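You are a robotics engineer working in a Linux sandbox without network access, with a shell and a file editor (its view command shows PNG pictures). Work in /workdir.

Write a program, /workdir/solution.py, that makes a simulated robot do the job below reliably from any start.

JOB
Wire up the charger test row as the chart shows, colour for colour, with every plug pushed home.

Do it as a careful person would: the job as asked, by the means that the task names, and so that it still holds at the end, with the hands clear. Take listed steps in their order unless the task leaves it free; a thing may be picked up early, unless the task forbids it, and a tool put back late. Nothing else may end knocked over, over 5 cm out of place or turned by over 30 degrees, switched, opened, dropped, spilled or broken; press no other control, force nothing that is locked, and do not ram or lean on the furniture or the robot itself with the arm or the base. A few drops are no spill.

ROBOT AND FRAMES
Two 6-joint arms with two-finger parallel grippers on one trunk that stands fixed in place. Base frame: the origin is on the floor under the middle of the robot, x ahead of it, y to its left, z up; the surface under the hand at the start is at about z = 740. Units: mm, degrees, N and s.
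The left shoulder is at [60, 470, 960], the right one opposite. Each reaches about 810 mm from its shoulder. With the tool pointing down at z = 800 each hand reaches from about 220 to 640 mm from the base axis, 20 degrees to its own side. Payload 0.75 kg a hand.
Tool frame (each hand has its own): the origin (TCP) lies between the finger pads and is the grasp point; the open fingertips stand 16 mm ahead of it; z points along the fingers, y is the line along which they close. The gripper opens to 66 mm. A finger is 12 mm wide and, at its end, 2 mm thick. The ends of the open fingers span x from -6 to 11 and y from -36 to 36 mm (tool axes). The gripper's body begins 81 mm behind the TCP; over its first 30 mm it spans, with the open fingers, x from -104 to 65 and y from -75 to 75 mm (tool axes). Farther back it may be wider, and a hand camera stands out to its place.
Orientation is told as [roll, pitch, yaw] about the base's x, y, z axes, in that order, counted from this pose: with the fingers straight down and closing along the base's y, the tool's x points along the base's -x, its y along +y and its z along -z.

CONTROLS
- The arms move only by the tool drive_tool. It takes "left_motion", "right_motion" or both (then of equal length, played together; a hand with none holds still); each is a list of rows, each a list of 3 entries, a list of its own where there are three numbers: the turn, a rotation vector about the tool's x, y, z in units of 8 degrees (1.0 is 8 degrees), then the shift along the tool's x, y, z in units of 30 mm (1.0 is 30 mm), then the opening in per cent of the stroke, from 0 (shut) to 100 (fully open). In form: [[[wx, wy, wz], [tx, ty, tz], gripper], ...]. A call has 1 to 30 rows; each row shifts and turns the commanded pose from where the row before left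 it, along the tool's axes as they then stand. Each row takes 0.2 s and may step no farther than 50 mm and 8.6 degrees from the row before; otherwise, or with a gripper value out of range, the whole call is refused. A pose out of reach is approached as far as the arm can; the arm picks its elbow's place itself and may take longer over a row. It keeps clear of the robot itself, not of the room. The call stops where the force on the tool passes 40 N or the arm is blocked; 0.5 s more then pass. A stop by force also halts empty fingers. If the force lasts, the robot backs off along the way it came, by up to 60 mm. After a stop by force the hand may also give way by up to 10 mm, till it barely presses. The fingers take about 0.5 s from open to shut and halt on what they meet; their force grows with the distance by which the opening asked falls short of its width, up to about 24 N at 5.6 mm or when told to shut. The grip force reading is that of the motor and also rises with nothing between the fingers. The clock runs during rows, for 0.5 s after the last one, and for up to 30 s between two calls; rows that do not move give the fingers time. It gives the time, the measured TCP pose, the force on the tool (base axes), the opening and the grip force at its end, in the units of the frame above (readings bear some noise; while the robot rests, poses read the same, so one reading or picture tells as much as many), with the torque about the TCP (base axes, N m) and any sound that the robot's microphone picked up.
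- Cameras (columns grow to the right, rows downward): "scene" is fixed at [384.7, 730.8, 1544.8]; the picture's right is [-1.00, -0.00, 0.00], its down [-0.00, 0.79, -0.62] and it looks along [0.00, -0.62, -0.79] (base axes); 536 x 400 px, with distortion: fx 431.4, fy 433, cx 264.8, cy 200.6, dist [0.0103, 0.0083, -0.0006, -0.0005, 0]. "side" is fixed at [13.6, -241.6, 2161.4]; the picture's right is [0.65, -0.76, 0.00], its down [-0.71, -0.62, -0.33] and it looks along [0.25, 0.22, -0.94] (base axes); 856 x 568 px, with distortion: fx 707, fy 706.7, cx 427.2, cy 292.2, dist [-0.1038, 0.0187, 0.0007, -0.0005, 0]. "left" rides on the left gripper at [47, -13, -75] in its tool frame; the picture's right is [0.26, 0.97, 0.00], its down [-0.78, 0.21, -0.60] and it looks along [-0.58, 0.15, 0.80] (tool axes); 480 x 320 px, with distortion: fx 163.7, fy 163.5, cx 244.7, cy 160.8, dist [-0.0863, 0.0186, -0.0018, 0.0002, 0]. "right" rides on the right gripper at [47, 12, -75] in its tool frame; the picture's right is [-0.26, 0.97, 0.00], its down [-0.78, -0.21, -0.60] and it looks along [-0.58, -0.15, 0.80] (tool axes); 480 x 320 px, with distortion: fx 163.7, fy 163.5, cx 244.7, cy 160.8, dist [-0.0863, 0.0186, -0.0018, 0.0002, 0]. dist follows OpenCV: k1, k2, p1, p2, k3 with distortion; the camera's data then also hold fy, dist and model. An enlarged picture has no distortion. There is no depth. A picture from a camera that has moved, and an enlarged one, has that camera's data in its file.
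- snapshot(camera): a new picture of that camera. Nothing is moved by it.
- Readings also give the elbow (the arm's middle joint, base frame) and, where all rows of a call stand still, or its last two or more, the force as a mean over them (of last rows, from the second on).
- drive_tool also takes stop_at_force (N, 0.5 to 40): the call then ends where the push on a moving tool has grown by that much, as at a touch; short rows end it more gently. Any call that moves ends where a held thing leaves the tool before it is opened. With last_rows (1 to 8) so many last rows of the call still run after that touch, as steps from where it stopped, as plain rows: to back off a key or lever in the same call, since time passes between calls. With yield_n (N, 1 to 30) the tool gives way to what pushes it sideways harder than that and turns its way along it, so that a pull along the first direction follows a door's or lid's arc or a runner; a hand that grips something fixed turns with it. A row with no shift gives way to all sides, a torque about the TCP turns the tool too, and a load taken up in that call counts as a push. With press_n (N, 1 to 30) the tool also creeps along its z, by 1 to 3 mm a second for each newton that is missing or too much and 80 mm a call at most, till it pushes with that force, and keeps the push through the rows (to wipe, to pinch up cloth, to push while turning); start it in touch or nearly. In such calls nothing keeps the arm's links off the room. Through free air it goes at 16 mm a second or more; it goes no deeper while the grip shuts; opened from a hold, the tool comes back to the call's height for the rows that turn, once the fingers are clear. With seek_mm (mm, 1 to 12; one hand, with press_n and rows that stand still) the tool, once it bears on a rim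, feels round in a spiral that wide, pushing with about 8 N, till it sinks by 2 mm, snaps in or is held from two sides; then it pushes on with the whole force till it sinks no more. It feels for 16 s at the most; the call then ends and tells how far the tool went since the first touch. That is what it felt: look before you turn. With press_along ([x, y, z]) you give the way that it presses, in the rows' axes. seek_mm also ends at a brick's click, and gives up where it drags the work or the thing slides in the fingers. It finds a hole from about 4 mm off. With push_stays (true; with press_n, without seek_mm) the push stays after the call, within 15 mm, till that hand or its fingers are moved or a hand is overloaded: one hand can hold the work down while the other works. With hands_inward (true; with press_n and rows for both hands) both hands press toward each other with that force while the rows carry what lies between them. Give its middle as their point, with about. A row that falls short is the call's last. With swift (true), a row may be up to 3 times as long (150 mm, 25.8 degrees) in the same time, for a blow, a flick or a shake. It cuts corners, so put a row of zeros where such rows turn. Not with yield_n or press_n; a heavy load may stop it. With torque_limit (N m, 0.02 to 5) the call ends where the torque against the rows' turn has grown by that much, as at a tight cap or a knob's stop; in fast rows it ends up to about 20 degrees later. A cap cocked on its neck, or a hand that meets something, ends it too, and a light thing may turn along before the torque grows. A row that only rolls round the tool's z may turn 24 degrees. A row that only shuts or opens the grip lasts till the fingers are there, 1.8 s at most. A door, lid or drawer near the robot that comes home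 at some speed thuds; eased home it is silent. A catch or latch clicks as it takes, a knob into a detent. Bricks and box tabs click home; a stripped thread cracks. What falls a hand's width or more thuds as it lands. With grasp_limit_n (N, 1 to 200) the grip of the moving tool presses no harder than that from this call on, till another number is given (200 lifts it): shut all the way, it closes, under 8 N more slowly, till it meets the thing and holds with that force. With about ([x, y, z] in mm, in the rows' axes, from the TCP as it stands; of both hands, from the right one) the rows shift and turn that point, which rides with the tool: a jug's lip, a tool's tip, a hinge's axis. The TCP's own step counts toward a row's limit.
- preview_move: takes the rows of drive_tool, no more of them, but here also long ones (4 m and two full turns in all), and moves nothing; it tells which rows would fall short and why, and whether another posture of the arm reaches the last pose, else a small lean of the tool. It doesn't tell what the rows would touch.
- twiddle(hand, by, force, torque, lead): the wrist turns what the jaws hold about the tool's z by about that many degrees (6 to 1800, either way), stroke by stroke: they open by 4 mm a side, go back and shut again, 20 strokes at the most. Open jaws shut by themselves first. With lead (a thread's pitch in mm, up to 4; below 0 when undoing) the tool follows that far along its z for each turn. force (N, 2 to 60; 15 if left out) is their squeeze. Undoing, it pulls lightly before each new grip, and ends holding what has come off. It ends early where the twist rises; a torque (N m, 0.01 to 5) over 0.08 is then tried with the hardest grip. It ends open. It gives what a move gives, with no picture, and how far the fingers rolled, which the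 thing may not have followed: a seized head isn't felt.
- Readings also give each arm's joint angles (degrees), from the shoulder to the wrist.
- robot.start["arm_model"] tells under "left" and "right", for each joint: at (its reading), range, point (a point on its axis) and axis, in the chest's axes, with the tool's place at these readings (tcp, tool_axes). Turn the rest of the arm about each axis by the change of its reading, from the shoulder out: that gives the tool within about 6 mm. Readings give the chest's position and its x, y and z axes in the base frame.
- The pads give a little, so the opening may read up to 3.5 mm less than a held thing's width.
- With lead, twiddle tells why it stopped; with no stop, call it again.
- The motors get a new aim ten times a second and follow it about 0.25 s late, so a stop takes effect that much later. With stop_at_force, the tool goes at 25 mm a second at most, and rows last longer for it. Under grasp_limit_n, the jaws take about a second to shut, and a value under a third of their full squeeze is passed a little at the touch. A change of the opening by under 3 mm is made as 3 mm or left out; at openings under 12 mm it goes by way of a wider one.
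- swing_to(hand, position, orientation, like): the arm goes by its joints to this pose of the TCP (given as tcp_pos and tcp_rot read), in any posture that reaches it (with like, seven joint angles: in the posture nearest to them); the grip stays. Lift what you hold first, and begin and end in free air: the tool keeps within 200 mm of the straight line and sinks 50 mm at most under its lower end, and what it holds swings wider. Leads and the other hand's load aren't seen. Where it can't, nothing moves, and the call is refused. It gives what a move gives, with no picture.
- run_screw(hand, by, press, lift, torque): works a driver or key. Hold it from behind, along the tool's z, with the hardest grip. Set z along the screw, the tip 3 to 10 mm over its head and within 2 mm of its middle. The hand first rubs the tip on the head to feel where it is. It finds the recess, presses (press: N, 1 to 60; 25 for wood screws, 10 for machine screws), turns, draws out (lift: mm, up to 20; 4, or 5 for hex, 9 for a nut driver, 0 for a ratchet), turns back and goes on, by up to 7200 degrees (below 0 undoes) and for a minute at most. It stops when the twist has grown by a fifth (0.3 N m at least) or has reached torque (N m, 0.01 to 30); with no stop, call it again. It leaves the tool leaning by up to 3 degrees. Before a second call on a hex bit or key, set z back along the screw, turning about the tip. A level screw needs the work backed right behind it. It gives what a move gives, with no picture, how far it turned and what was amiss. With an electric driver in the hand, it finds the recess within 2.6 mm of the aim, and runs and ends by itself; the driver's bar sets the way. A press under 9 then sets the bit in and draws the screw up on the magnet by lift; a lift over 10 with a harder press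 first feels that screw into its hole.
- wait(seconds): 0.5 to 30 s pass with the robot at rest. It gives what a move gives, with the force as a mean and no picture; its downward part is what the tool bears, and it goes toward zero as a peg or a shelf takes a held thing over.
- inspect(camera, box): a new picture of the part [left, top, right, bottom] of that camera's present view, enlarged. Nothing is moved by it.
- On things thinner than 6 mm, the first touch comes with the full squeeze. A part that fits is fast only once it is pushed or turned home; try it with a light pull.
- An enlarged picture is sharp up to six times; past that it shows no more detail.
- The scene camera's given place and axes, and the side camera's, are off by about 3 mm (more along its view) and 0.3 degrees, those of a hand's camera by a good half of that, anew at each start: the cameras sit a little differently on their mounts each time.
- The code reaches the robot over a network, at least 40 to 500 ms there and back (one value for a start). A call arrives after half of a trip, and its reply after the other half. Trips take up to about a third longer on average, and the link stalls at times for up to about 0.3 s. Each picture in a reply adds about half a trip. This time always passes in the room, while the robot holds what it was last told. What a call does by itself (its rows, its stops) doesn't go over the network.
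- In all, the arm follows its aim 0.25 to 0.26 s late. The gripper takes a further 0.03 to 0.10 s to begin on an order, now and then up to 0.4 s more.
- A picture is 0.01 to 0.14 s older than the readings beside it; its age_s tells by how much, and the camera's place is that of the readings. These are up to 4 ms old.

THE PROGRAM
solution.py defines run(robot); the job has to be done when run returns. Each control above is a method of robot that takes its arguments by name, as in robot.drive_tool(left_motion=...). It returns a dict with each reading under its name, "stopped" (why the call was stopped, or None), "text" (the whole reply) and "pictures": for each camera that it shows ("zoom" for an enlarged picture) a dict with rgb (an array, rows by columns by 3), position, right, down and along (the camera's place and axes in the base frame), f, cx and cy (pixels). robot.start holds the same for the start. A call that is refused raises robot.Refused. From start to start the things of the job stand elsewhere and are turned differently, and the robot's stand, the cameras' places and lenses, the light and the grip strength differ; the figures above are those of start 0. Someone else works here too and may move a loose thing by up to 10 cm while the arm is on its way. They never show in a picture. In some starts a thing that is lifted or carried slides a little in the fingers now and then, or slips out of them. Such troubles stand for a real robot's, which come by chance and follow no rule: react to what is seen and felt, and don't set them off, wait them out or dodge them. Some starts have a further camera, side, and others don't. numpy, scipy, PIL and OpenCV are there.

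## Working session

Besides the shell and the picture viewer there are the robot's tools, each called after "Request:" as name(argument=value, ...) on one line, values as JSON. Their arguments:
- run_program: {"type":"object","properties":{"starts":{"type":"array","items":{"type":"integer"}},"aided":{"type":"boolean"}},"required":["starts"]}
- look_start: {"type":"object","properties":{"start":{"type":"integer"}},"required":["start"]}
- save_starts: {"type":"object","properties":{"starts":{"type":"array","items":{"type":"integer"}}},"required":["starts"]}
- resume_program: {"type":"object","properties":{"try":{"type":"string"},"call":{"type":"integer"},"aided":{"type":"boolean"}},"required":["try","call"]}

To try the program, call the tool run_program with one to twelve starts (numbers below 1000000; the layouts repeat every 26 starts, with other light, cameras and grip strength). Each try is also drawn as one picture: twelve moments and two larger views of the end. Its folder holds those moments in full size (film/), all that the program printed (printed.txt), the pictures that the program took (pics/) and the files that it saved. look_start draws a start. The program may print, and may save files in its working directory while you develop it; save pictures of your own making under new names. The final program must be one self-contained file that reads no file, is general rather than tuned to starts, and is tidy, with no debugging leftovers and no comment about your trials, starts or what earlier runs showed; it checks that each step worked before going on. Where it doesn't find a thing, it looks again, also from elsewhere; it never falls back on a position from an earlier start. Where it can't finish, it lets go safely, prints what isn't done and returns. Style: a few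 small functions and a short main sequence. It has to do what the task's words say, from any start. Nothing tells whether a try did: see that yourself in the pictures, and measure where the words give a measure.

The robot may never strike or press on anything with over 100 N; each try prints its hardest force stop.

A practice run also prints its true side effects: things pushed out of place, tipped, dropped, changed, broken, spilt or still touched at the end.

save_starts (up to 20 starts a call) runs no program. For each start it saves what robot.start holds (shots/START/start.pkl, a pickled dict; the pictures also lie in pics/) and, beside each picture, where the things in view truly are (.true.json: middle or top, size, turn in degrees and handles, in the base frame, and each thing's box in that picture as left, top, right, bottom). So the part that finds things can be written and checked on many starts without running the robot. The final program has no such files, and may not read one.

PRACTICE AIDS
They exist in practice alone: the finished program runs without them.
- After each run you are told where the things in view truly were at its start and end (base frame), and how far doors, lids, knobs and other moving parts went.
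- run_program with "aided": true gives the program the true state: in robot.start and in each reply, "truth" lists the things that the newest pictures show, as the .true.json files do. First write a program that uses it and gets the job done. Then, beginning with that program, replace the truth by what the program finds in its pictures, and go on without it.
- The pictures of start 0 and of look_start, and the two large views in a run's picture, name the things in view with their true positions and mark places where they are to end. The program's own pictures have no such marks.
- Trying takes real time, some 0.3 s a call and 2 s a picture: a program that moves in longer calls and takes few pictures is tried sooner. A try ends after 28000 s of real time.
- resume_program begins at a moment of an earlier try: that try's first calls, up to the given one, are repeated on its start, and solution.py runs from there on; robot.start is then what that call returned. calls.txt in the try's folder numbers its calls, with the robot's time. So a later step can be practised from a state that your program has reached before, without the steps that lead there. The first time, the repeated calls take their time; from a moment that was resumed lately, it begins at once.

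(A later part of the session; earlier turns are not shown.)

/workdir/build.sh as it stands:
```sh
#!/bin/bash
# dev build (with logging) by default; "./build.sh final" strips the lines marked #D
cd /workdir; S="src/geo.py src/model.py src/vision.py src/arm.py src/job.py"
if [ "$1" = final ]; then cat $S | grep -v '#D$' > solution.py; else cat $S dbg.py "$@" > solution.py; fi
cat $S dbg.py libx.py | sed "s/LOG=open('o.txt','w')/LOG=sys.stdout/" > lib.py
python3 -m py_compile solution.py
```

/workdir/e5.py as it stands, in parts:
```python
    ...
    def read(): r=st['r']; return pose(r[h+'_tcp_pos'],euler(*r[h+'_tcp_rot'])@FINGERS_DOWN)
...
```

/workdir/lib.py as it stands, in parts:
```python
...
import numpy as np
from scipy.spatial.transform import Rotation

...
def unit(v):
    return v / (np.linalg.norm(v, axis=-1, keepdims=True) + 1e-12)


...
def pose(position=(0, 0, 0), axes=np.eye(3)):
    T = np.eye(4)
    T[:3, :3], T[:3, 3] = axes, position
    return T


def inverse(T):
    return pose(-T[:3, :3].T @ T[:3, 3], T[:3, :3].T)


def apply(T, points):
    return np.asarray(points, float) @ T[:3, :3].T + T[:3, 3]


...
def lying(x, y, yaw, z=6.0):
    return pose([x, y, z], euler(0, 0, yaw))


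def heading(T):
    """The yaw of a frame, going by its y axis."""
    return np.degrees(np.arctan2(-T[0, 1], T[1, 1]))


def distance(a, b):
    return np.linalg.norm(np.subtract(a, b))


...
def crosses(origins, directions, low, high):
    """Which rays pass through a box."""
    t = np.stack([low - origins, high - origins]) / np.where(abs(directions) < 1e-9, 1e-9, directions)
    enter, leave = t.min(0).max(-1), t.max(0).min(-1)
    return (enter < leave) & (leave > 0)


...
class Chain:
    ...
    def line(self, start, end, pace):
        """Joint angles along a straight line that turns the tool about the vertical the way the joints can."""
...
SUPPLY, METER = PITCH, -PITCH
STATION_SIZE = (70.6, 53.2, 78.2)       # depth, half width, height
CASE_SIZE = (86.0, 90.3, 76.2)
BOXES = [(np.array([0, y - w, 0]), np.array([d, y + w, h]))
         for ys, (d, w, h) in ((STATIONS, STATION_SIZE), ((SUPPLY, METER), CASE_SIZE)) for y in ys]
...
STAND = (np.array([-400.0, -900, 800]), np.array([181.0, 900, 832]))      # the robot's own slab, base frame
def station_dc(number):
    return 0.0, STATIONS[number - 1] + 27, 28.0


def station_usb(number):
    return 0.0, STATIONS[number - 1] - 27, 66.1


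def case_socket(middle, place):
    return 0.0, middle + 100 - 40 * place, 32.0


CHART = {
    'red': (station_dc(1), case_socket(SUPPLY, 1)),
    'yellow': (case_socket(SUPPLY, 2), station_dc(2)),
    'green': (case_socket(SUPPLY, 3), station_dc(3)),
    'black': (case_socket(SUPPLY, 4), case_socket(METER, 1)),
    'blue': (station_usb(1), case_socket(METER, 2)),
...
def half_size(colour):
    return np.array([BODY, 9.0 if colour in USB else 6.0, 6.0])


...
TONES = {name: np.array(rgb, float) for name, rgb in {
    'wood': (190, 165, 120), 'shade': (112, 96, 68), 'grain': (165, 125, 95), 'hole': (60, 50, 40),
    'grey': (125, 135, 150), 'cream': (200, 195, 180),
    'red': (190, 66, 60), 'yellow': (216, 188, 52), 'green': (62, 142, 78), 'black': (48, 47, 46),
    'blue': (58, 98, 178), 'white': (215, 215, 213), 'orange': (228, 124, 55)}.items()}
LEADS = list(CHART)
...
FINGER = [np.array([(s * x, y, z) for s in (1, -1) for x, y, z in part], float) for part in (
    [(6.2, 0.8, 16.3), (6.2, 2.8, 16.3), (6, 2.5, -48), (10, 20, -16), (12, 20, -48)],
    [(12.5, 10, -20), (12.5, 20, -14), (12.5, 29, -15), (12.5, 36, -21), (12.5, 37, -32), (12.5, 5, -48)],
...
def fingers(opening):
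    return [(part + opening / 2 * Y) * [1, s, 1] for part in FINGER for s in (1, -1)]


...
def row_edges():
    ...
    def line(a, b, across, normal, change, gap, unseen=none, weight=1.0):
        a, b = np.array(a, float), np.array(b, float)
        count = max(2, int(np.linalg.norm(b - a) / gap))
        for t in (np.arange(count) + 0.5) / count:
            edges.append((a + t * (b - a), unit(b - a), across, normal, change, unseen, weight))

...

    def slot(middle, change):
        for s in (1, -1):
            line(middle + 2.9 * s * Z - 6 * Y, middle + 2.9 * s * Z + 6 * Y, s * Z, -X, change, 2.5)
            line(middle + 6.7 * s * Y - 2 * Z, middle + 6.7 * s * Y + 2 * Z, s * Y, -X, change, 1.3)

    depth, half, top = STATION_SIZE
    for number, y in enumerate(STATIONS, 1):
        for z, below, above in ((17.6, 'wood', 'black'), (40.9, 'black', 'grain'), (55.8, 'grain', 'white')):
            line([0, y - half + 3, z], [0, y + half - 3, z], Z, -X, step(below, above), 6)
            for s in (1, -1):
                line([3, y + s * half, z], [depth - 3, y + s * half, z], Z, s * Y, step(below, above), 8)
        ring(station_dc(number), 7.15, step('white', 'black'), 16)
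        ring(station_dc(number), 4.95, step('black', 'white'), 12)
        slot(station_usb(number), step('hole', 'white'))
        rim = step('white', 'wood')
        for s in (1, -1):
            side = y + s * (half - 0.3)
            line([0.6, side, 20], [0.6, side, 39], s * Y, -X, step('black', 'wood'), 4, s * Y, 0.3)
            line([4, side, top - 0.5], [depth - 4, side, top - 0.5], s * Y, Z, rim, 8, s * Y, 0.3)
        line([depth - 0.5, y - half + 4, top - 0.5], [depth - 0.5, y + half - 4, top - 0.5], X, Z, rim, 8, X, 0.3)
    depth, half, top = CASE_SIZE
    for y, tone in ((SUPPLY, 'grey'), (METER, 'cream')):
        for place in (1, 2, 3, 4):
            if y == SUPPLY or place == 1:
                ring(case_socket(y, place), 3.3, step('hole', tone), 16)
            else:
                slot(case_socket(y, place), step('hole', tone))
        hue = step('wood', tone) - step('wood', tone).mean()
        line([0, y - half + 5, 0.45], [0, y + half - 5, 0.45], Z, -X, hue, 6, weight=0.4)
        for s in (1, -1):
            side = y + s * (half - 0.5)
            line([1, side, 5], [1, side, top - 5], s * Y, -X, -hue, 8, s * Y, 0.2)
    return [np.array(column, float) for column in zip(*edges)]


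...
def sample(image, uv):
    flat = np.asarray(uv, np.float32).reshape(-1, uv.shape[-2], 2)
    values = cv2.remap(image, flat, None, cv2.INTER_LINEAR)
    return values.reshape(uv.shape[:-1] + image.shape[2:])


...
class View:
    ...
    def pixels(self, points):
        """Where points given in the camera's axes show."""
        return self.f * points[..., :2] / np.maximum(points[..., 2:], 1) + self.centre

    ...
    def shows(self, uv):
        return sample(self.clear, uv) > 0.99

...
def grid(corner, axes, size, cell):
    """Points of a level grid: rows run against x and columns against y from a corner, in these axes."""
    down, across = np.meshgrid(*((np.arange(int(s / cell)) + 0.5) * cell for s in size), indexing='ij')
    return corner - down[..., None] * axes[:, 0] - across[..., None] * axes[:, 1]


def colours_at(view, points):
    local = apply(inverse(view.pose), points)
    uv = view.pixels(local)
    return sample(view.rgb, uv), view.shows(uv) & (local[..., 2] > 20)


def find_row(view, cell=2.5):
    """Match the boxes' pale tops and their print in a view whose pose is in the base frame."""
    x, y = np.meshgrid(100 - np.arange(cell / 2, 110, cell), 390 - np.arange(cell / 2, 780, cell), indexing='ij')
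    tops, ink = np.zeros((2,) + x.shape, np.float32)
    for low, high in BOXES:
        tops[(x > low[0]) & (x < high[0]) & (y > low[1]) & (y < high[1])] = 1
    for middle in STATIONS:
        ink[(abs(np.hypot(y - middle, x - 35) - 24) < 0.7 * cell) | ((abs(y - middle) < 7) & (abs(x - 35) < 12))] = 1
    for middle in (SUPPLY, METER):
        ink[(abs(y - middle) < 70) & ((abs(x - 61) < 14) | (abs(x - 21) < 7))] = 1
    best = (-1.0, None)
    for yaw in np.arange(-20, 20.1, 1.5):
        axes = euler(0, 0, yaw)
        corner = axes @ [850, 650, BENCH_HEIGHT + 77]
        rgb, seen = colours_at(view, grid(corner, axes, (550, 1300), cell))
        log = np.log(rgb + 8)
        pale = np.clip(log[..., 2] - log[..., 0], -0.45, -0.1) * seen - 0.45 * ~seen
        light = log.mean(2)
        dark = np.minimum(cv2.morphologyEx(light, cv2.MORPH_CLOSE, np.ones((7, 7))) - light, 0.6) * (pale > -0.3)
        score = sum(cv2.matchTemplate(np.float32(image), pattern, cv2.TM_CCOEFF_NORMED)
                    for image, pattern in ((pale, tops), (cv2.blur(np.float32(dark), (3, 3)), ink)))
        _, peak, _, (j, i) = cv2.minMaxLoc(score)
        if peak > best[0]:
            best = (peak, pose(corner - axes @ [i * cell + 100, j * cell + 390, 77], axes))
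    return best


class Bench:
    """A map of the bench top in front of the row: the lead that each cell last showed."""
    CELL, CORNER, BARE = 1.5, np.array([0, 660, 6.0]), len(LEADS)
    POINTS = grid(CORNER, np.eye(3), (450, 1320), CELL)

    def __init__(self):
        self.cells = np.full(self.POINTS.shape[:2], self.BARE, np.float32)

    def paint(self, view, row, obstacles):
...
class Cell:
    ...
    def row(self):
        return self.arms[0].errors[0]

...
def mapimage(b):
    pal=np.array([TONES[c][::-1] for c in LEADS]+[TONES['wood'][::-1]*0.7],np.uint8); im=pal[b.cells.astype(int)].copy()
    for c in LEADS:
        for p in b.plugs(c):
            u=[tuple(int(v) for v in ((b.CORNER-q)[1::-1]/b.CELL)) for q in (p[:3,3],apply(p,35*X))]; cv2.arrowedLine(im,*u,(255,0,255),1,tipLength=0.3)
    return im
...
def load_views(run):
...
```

View /tmp/m.png

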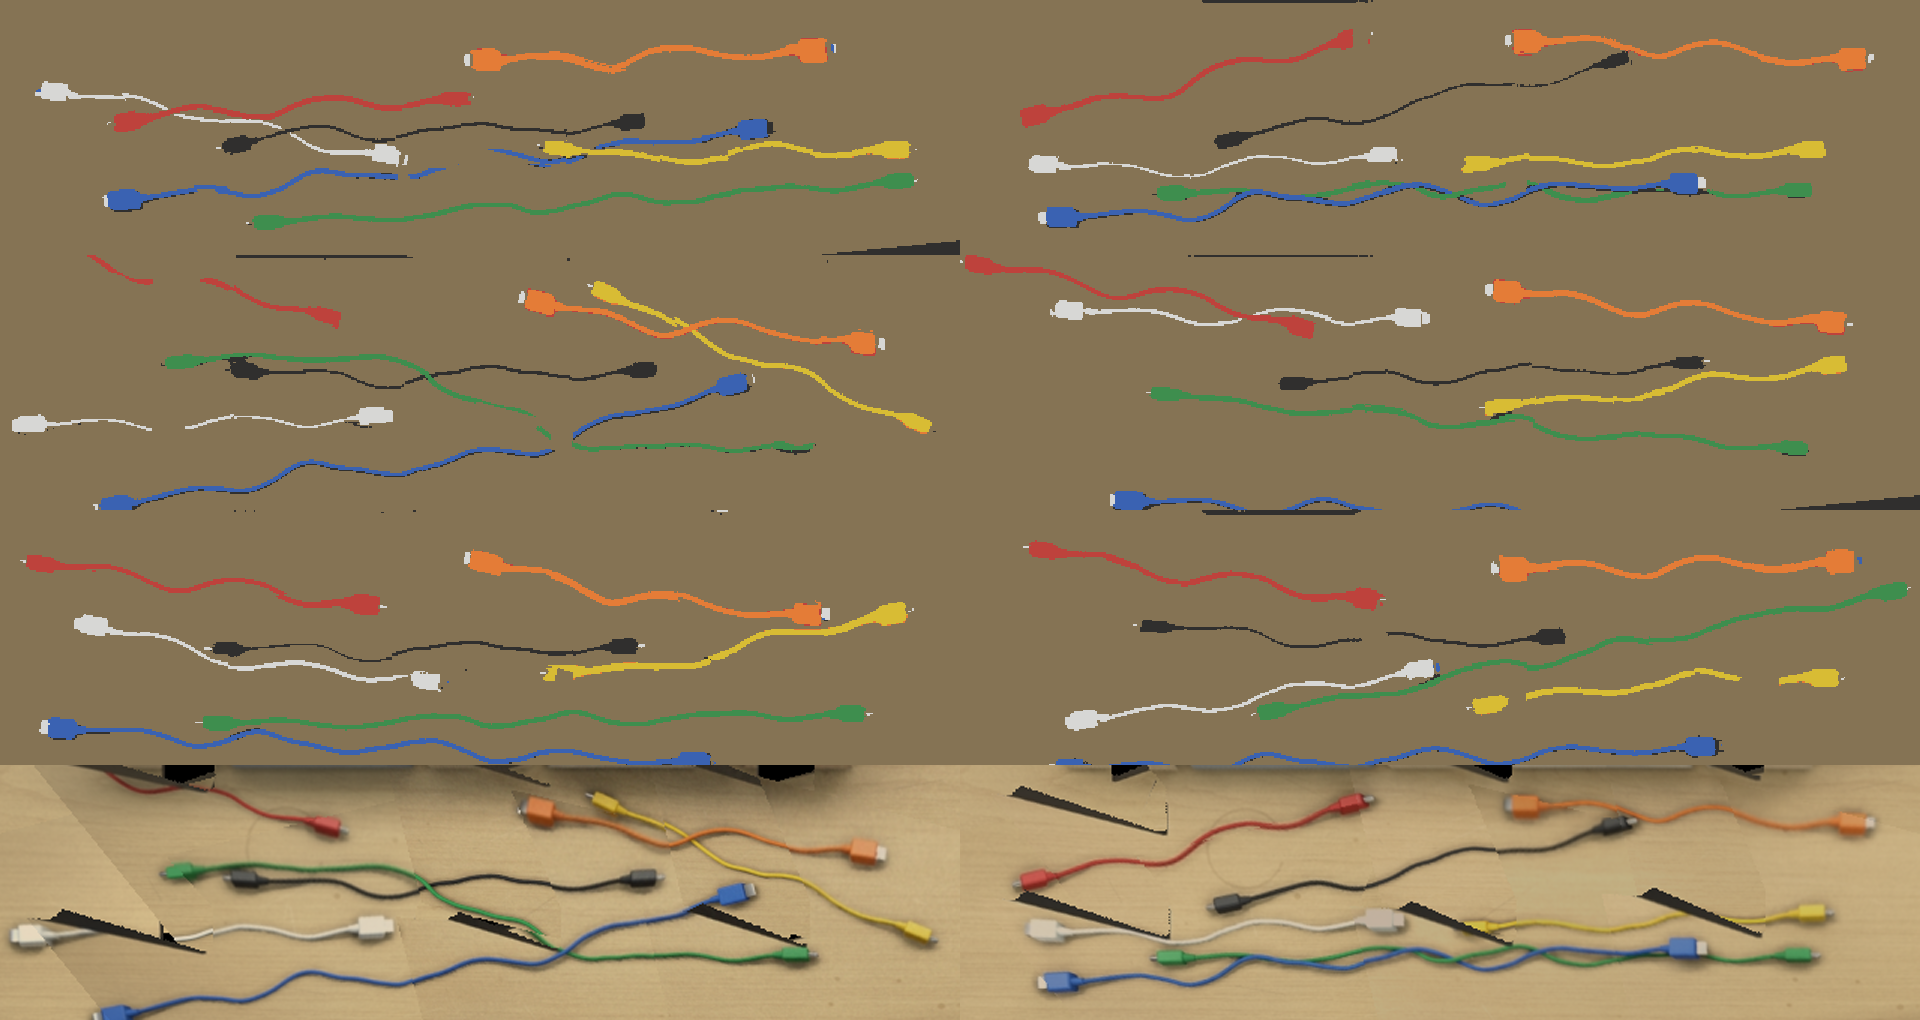

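```bash
cd /workdir && python3 - <<'EOF'
import re
def sub(p, a, b, n=1):
    s=open(p).read(); assert s.count(a)>=1, (p,a); open(p,'w').write(s.replace(a,b) if n==0 else s.replace(a,b,n))
# ---- geo
sub('src/geo.py','from scipy.spatial.transform','from scipy.spatial import cKDTree\nfrom scipy.spatial.transform')
# ---- model: the boxes stand on 2 mm feet
m='src/model.py'
sub(m,'(70.6, 53.2, 78.2)','(70.6, 53.2, 80.1)'); sub(m,'(86.0, 90.3, 76.2)','(86.0, 90.3, 78.1)')
sub(m,'+ 27, 28.0','+ 27, 29.9'); sub(m,'- 27, 66.1','- 27, 68.0'); sub(m,'place, 32.0','place, 33.9')
sub(m,"((17.6, 'wood', 'black'), (40.9, 'black', 'grain'), (55.8, 'grain', 'white'))","((19.5, 'wood', 'black'), (42.8, 'black', 'grain'), (57.7, 'grain', 'white'))")
sub(m,'line([0.6, side, 20], [0.6, side, 39]','line([0.6, side, 22], [0.6, side, 41]')
sub(m,'line([0, y - half + 5, 0.45], [0, y + half - 5, 0.45]','line([0, y - half + 5, 2.3], [0, y + half - 5, 2.3]')
sub(m,'line([1, side, 5], [1, side, top - 5]','line([1, side, 7], [1, side, top - 5]')
sub(m,'(10, 20, -16), (12, 20, -48)]','(12.5, 22, -14), (12, 20, -48)]')
# ---- vision
v='src/vision.py'; s=open(v).read()
s=s.replace("BENCH_HEIGHT + 77]","BENCH_HEIGHT + 79]").replace("j * cell + 390, 77]","j * cell + 390, 79]")
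s=s.replace('''def colours_at(view, points):
    local = apply(inverse(view.pose), points)
    uv = view.pixels(local)
    return sample(view.rgb, uv), view.shows(uv) & (local[..., 2] > 20)
''','''def colours_at(view, points, margin=0):
    """The colours of points, and which of them show at least margin pixels clear of the fingers."""
    local = apply(inverse(view.pose), points)
    uv = view.pixels(local)
    clear = view.clear.copy()
    clear[2:-2, 2:-2] = cv2.erode(clear[2:-2, 2:-2], np.ones((2 * margin + 1,) * 2))
    return sample(view.rgb, uv), (sample(clear, uv) > 0.99) & (local[..., 2] > 20)
''')
s=s[:s.index('class Bench:')]+'''BARE = len(LEADS)


def colour_mixes():
    """Labels and colours, relative to the wood's, of the leads in light, shade and glare, and of their blurred rims."""
    mixes = [(BARE, np.full(3, light)) for light in (0.6, 0.8, 1.0, 1.1)]
    for label, colour in enumerate(LEADS):
        tone = TONES[colour]
        for look in (tone, tone * (1 if colour == 'white' else 0.7), 0.75 * tone + 64):
            mixes += [(label if share > (0.7 if colour == 'black' else 0.4) else BARE, 1 + share * (look / TONES['wood'] - 1))
                      for share in (0.15, 0.33, 0.5, 0.65, 0.8, 1)]
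    return (np.array(column) for column in zip(*mixes))


def lead_labels(rgb, seen):
    """Which lead, or BARE, each seen cell of a view from above shows."""
    ratio = rgb / TONES['wood']
    light = ratio.mean(2)
    wood = seen & (np.ptp(ratio, axis=2) < 0.2 * light) & (light > 0.45)
    light[~wood] = np.median(light[wood]) if wood.any() else 1
    level = cv2.medianBlur(np.uint8(np.minimum(100 * light, 255)), 21) / 100
    labels, mixes = colour_mixes()
    dimmed = np.eye(3) - 0.7 / 3
    return labels[cKDTree(mixes @ dimmed).query(ratio[seen] / level[seen, None] @ dimmed)[1]]


class Bench:
    """A map of the bench top: the lead that each cell last showed, and whether it may have changed since."""
    CELL, CORNER = 1.5, np.array([120, 606, 6.0])
    POINTS = grid(CORNER, np.eye(3), (423, 1212), CELL)

    def __init__(self, row):
        x, y = self.POINTS[..., 0], self.POINTS[..., 1]
        self.open = ((x < -3) | (abs(y) > BOXES[0][1][1] + 3)) & (apply(row, self.POINTS)[..., 0] > STAND[1][0] - 14)
        self.cells = np.full(x.shape, BARE)
        self.stale = self.open.copy()
        self.mistaken = []

    def within(self, point, radius):
        return np.linalg.norm(self.POINTS[..., :2] - point[:2], axis=2) < radius

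    def paint(self, view, row, obstacles):
        rgb, seen = colours_at(view, self.POINTS, int(view.f / 40))
        seen &= self.open
        sight = unit(view.pose[:3, 3] - self.POINTS[seen])
        seen[seen] = (sight[:, 2] > 0.6) & ~hidden(self.POINTS[seen], sight, row, obstacles)
        self.cells[seen] = lead_labels(rgb, seen)
        self.stale[seen] = False

    def disturb(self, colour, point):
        """Note that a lead has been taken from a place, which may have moved anything."""
        self.cells[self.within(point, 45) & self.own(colour)] = BARE
        self.stale, self.mistaken = self.open.copy(), []

    def stalest(self, colour=None):
        """The place most worth a look, along a lead if one is given. None if all is known."""
        stale = cv2.morphologyEx(np.uint8(self.stale), cv2.MORPH_OPEN, np.ones((7, 7)))
        worth = cv2.blur(np.float32(stale), (161, 81)) * stale
        if colour:
            known = self.own(colour) | self.within(np.mean(CHART[colour], axis=0), 30)
            worth /= 1 + (cv2.distanceTransform(np.uint8(~known), cv2.DIST_L2, 3) * self.CELL / 40) ** 2
        else:
            worth *= (abs(self.POINTS[..., 1]) < 500) * (1 + self.POINTS[..., 1] / 700)
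        return self.POINTS.reshape(-1, 3)[worth.argmax()] if worth.any() else None

    def shares(self, mask, places, xs, ys):
        """For each place (x, y, yaw), the mean of a mask over a lattice of points laid there."""
        places = np.atleast_2d(places)
        lattice = np.array([complex(x, y) for x in xs for y in ys])
        at = (places[:, 0] + 1j * places[:, 1])[:, None] + np.exp(1j * np.radians(places[:, 2:])) * lattice
        uv = np.stack([self.CORNER[1] - at.imag, self.CORNER[0] - at.real], -1) / self.CELL - 0.5
        return sample(np.float32(mask), uv).mean(1)

    def own(self, colour):
        return self.cells == LEADS.index(colour)

    def foreign(self, colour):
        """The cells of other leads, without specks and rims."""
        others = np.uint8(~self.own(colour) & (self.cells != BARE))
        return cv2.morphologyEx(others, cv2.MORPH_OPEN, np.ones((2, 2)))

    def plugs(self, colour):
        """Poses of the patches of a colour that are shaped like a plug with its cord, the best first."""
        own, half = np.float32(self.own(colour)), half_size(colour)[1]
        mass, soft = (cv2.GaussianBlur(own, (0, 0), size / self.CELL) for size in (5, 1.2))
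        cord, covered = cv2.dilate(own, np.ones((3, 3))), self.foreign(colour)
        inside = np.linspace(-11, 11, 6), (1.5 - half, 0, half - 1.5)
        found = []
        for peak in self.POINTS[(mass > 0.5) & (mass == cv2.dilate(mass, np.ones((15, 15))))][:40]:
            places = np.array(list(product(*(p + np.arange(-6, 7, 2) for p in peak[:2]), range(0, 360, 10))))
            body = self.shares(soft + 0.6 * covered, places, *inside)
            tail = self.shares(np.maximum(cord, 0.4 * covered), places, np.linspace(-36, -18, 7), [0])
            halo = self.shares(soft, places, (-32, -24, -8, 0, 8), (-half - 5, half + 5))
            nose = self.shares(soft, places, (27, 31, 35), (-6, -3, 0, 3, 6))
            scores = body + 0.4 * tail - 0.6 * halo - 0.9 * nose - 0.1 * self.shares(soft, places, (17, 20), (-6, 0, 6))
            found.append((scores.max(), lying(*places[scores.argmax()])))
        plugs = []
        for score, plug in sorted(found, key=lambda match: -match[0]):
            taken = [other[:3, 3] for other in plugs] + [place for name, place in self.mistaken if name == colour]
            if score > 0.95 and all(distance(plug[:3, 3], place) > 16 for place in taken):
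                plugs.append(plug)
        self.scores = sorted((round(float(f[0]), 2) for f in found), reverse=True)  #D
        return plugs

    def clutter(self, colour, plug, along=0.0):
        """The share of the fingers' way to a plug that cords and other plugs take up."""
        place, half = (*plug[:2, 3], heading(plug)), half_size(colour)[1]
        xs, beside = along + np.linspace(-8, 8, 9), np.arange(half + 4, half + 11, 2)
        foreign, far = self.foreign(colour), beside[2:]
        return (self.shares(foreign, place, xs, np.linspace(2 - half, half - 2, 7))[0]
                + self.shares(foreign, place, xs, np.r_[beside, -beside])[0]
                + 0.5 * self.shares(self.own(colour), place, xs, np.r_[far, -far])[0]) / 2
'''
s=s.replace('''def find_row(view''','''def hidden(points, sight, row, obstacles):
    """Which points have the stand or an obstacle in their line of sight."""
    blocked = crosses(apply(row, points), sight @ row[:3, :3].T, STAND[0], STAND[1] + 4)
    near = points[:, 0] > -130
    for low, high in obstacles:
        blocked[near] |= crosses(points[near], sight[near], low - 1, high + 1)
    return blocked


def find_row(view''')
open(v,'w').write(s)
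EOF
./build.sh; cat > t3.py <<'EOF'
from lib import *
import glob
ims=[]
for run in sorted(glob.glob(sys.argv[1])):
    Vs=[V for V in load_views(run) if V.rec['tag'][0]=='survey']; b=Bench(Vs[0].rec['row']); t=time.time()
    for V in Vs[:int(sys.argv[2])]: b.paint(V,V.rec['row'],BOXES)
    t1=time.time(); out=[]
    for c in LEADS: b.plugs(c); out.append(f'{c[:3]}{b.scores[:5]}')
    print(run[-7:],' '.join(out),round(t1-t,1),round(time.time()-t1,1))
    ims.append(mapimage(b))
ims+=[ims[0]*0]*(len(ims)%2)
cv2.imwrite('/tmp/m.png',np.vstack([np.hstack(ims[i:i+2]) for i in range(0,len(ims),2)]))
EOF
sed -i "s/im=pal\[b.cells.astype(int)\].copy()/im=pal[b.cells.astype(int)].copy(); im[b.stale\&(b.cells==BARE)]=(70,95,105); im[~b.open]=(40,60,70)/" dbg.py; ./build.sh; python3 t3.py 'runs/015*' 8
```

```text
start27 red[1.37, 1.35] yel[1.39, 1.33] gre[1.37, 1.37] bla[1.36, 1.33] blu[1.35, 1.33, 0.72, 0.7] whi[1.23, 1.19] ora[1.38, 1.2, 0.77, 0.76] 0.5 0.1
start29 red[1.34, 1.33, 0.88, 0.84] yel[1.38, 1.34] gre[1.38, 1.37] bla[1.34, 1.32] blu[1.37, 1.36] whi[1.24, 1.03] ora[1.36, 1.34] 0.4 0.0
start33 red[1.38, 1.34, 0.87] yel[1.37, 1.34] gre[1.34, 1.23] bla[1.34, 1.26] blu[1.32, 1.3] whi[1.2, 1.17] ora[1.33, 1.31, 0.93] 0.4 0.0
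start37 red[1.38, 1.3] yel[1.37, 1.34] gre[1.34, 1.34, 1.02] bla[1.33, 1.24] blu[1.35, 0.87] whi[1.26, 1.22] ora[1.33, 1.33, 0.82, 0.74] 0.4 0.0
start40 red[1.35, 1.29, 0.86] yel[1.35, 1.29, 0.9, 0.87, 0.85] gre[1.38, 1.38] bla[1.34, 1.34] blu[1.37, 1.34] whi[1.32, 1.27] ora[1.36, 1.31, 0.74, 0.74, 0.73] 0.4 0.1
start46 red[1.35, 1.28, 0.89] yel[1.38, 1.36] gre[1.38, 1.31] bla[1.35, 1.28] blu[1.36, 1.31] whi[1.26, 1.24] ora[1.34, 1.21, 0.8, 0.73] 0.4 0.0
```

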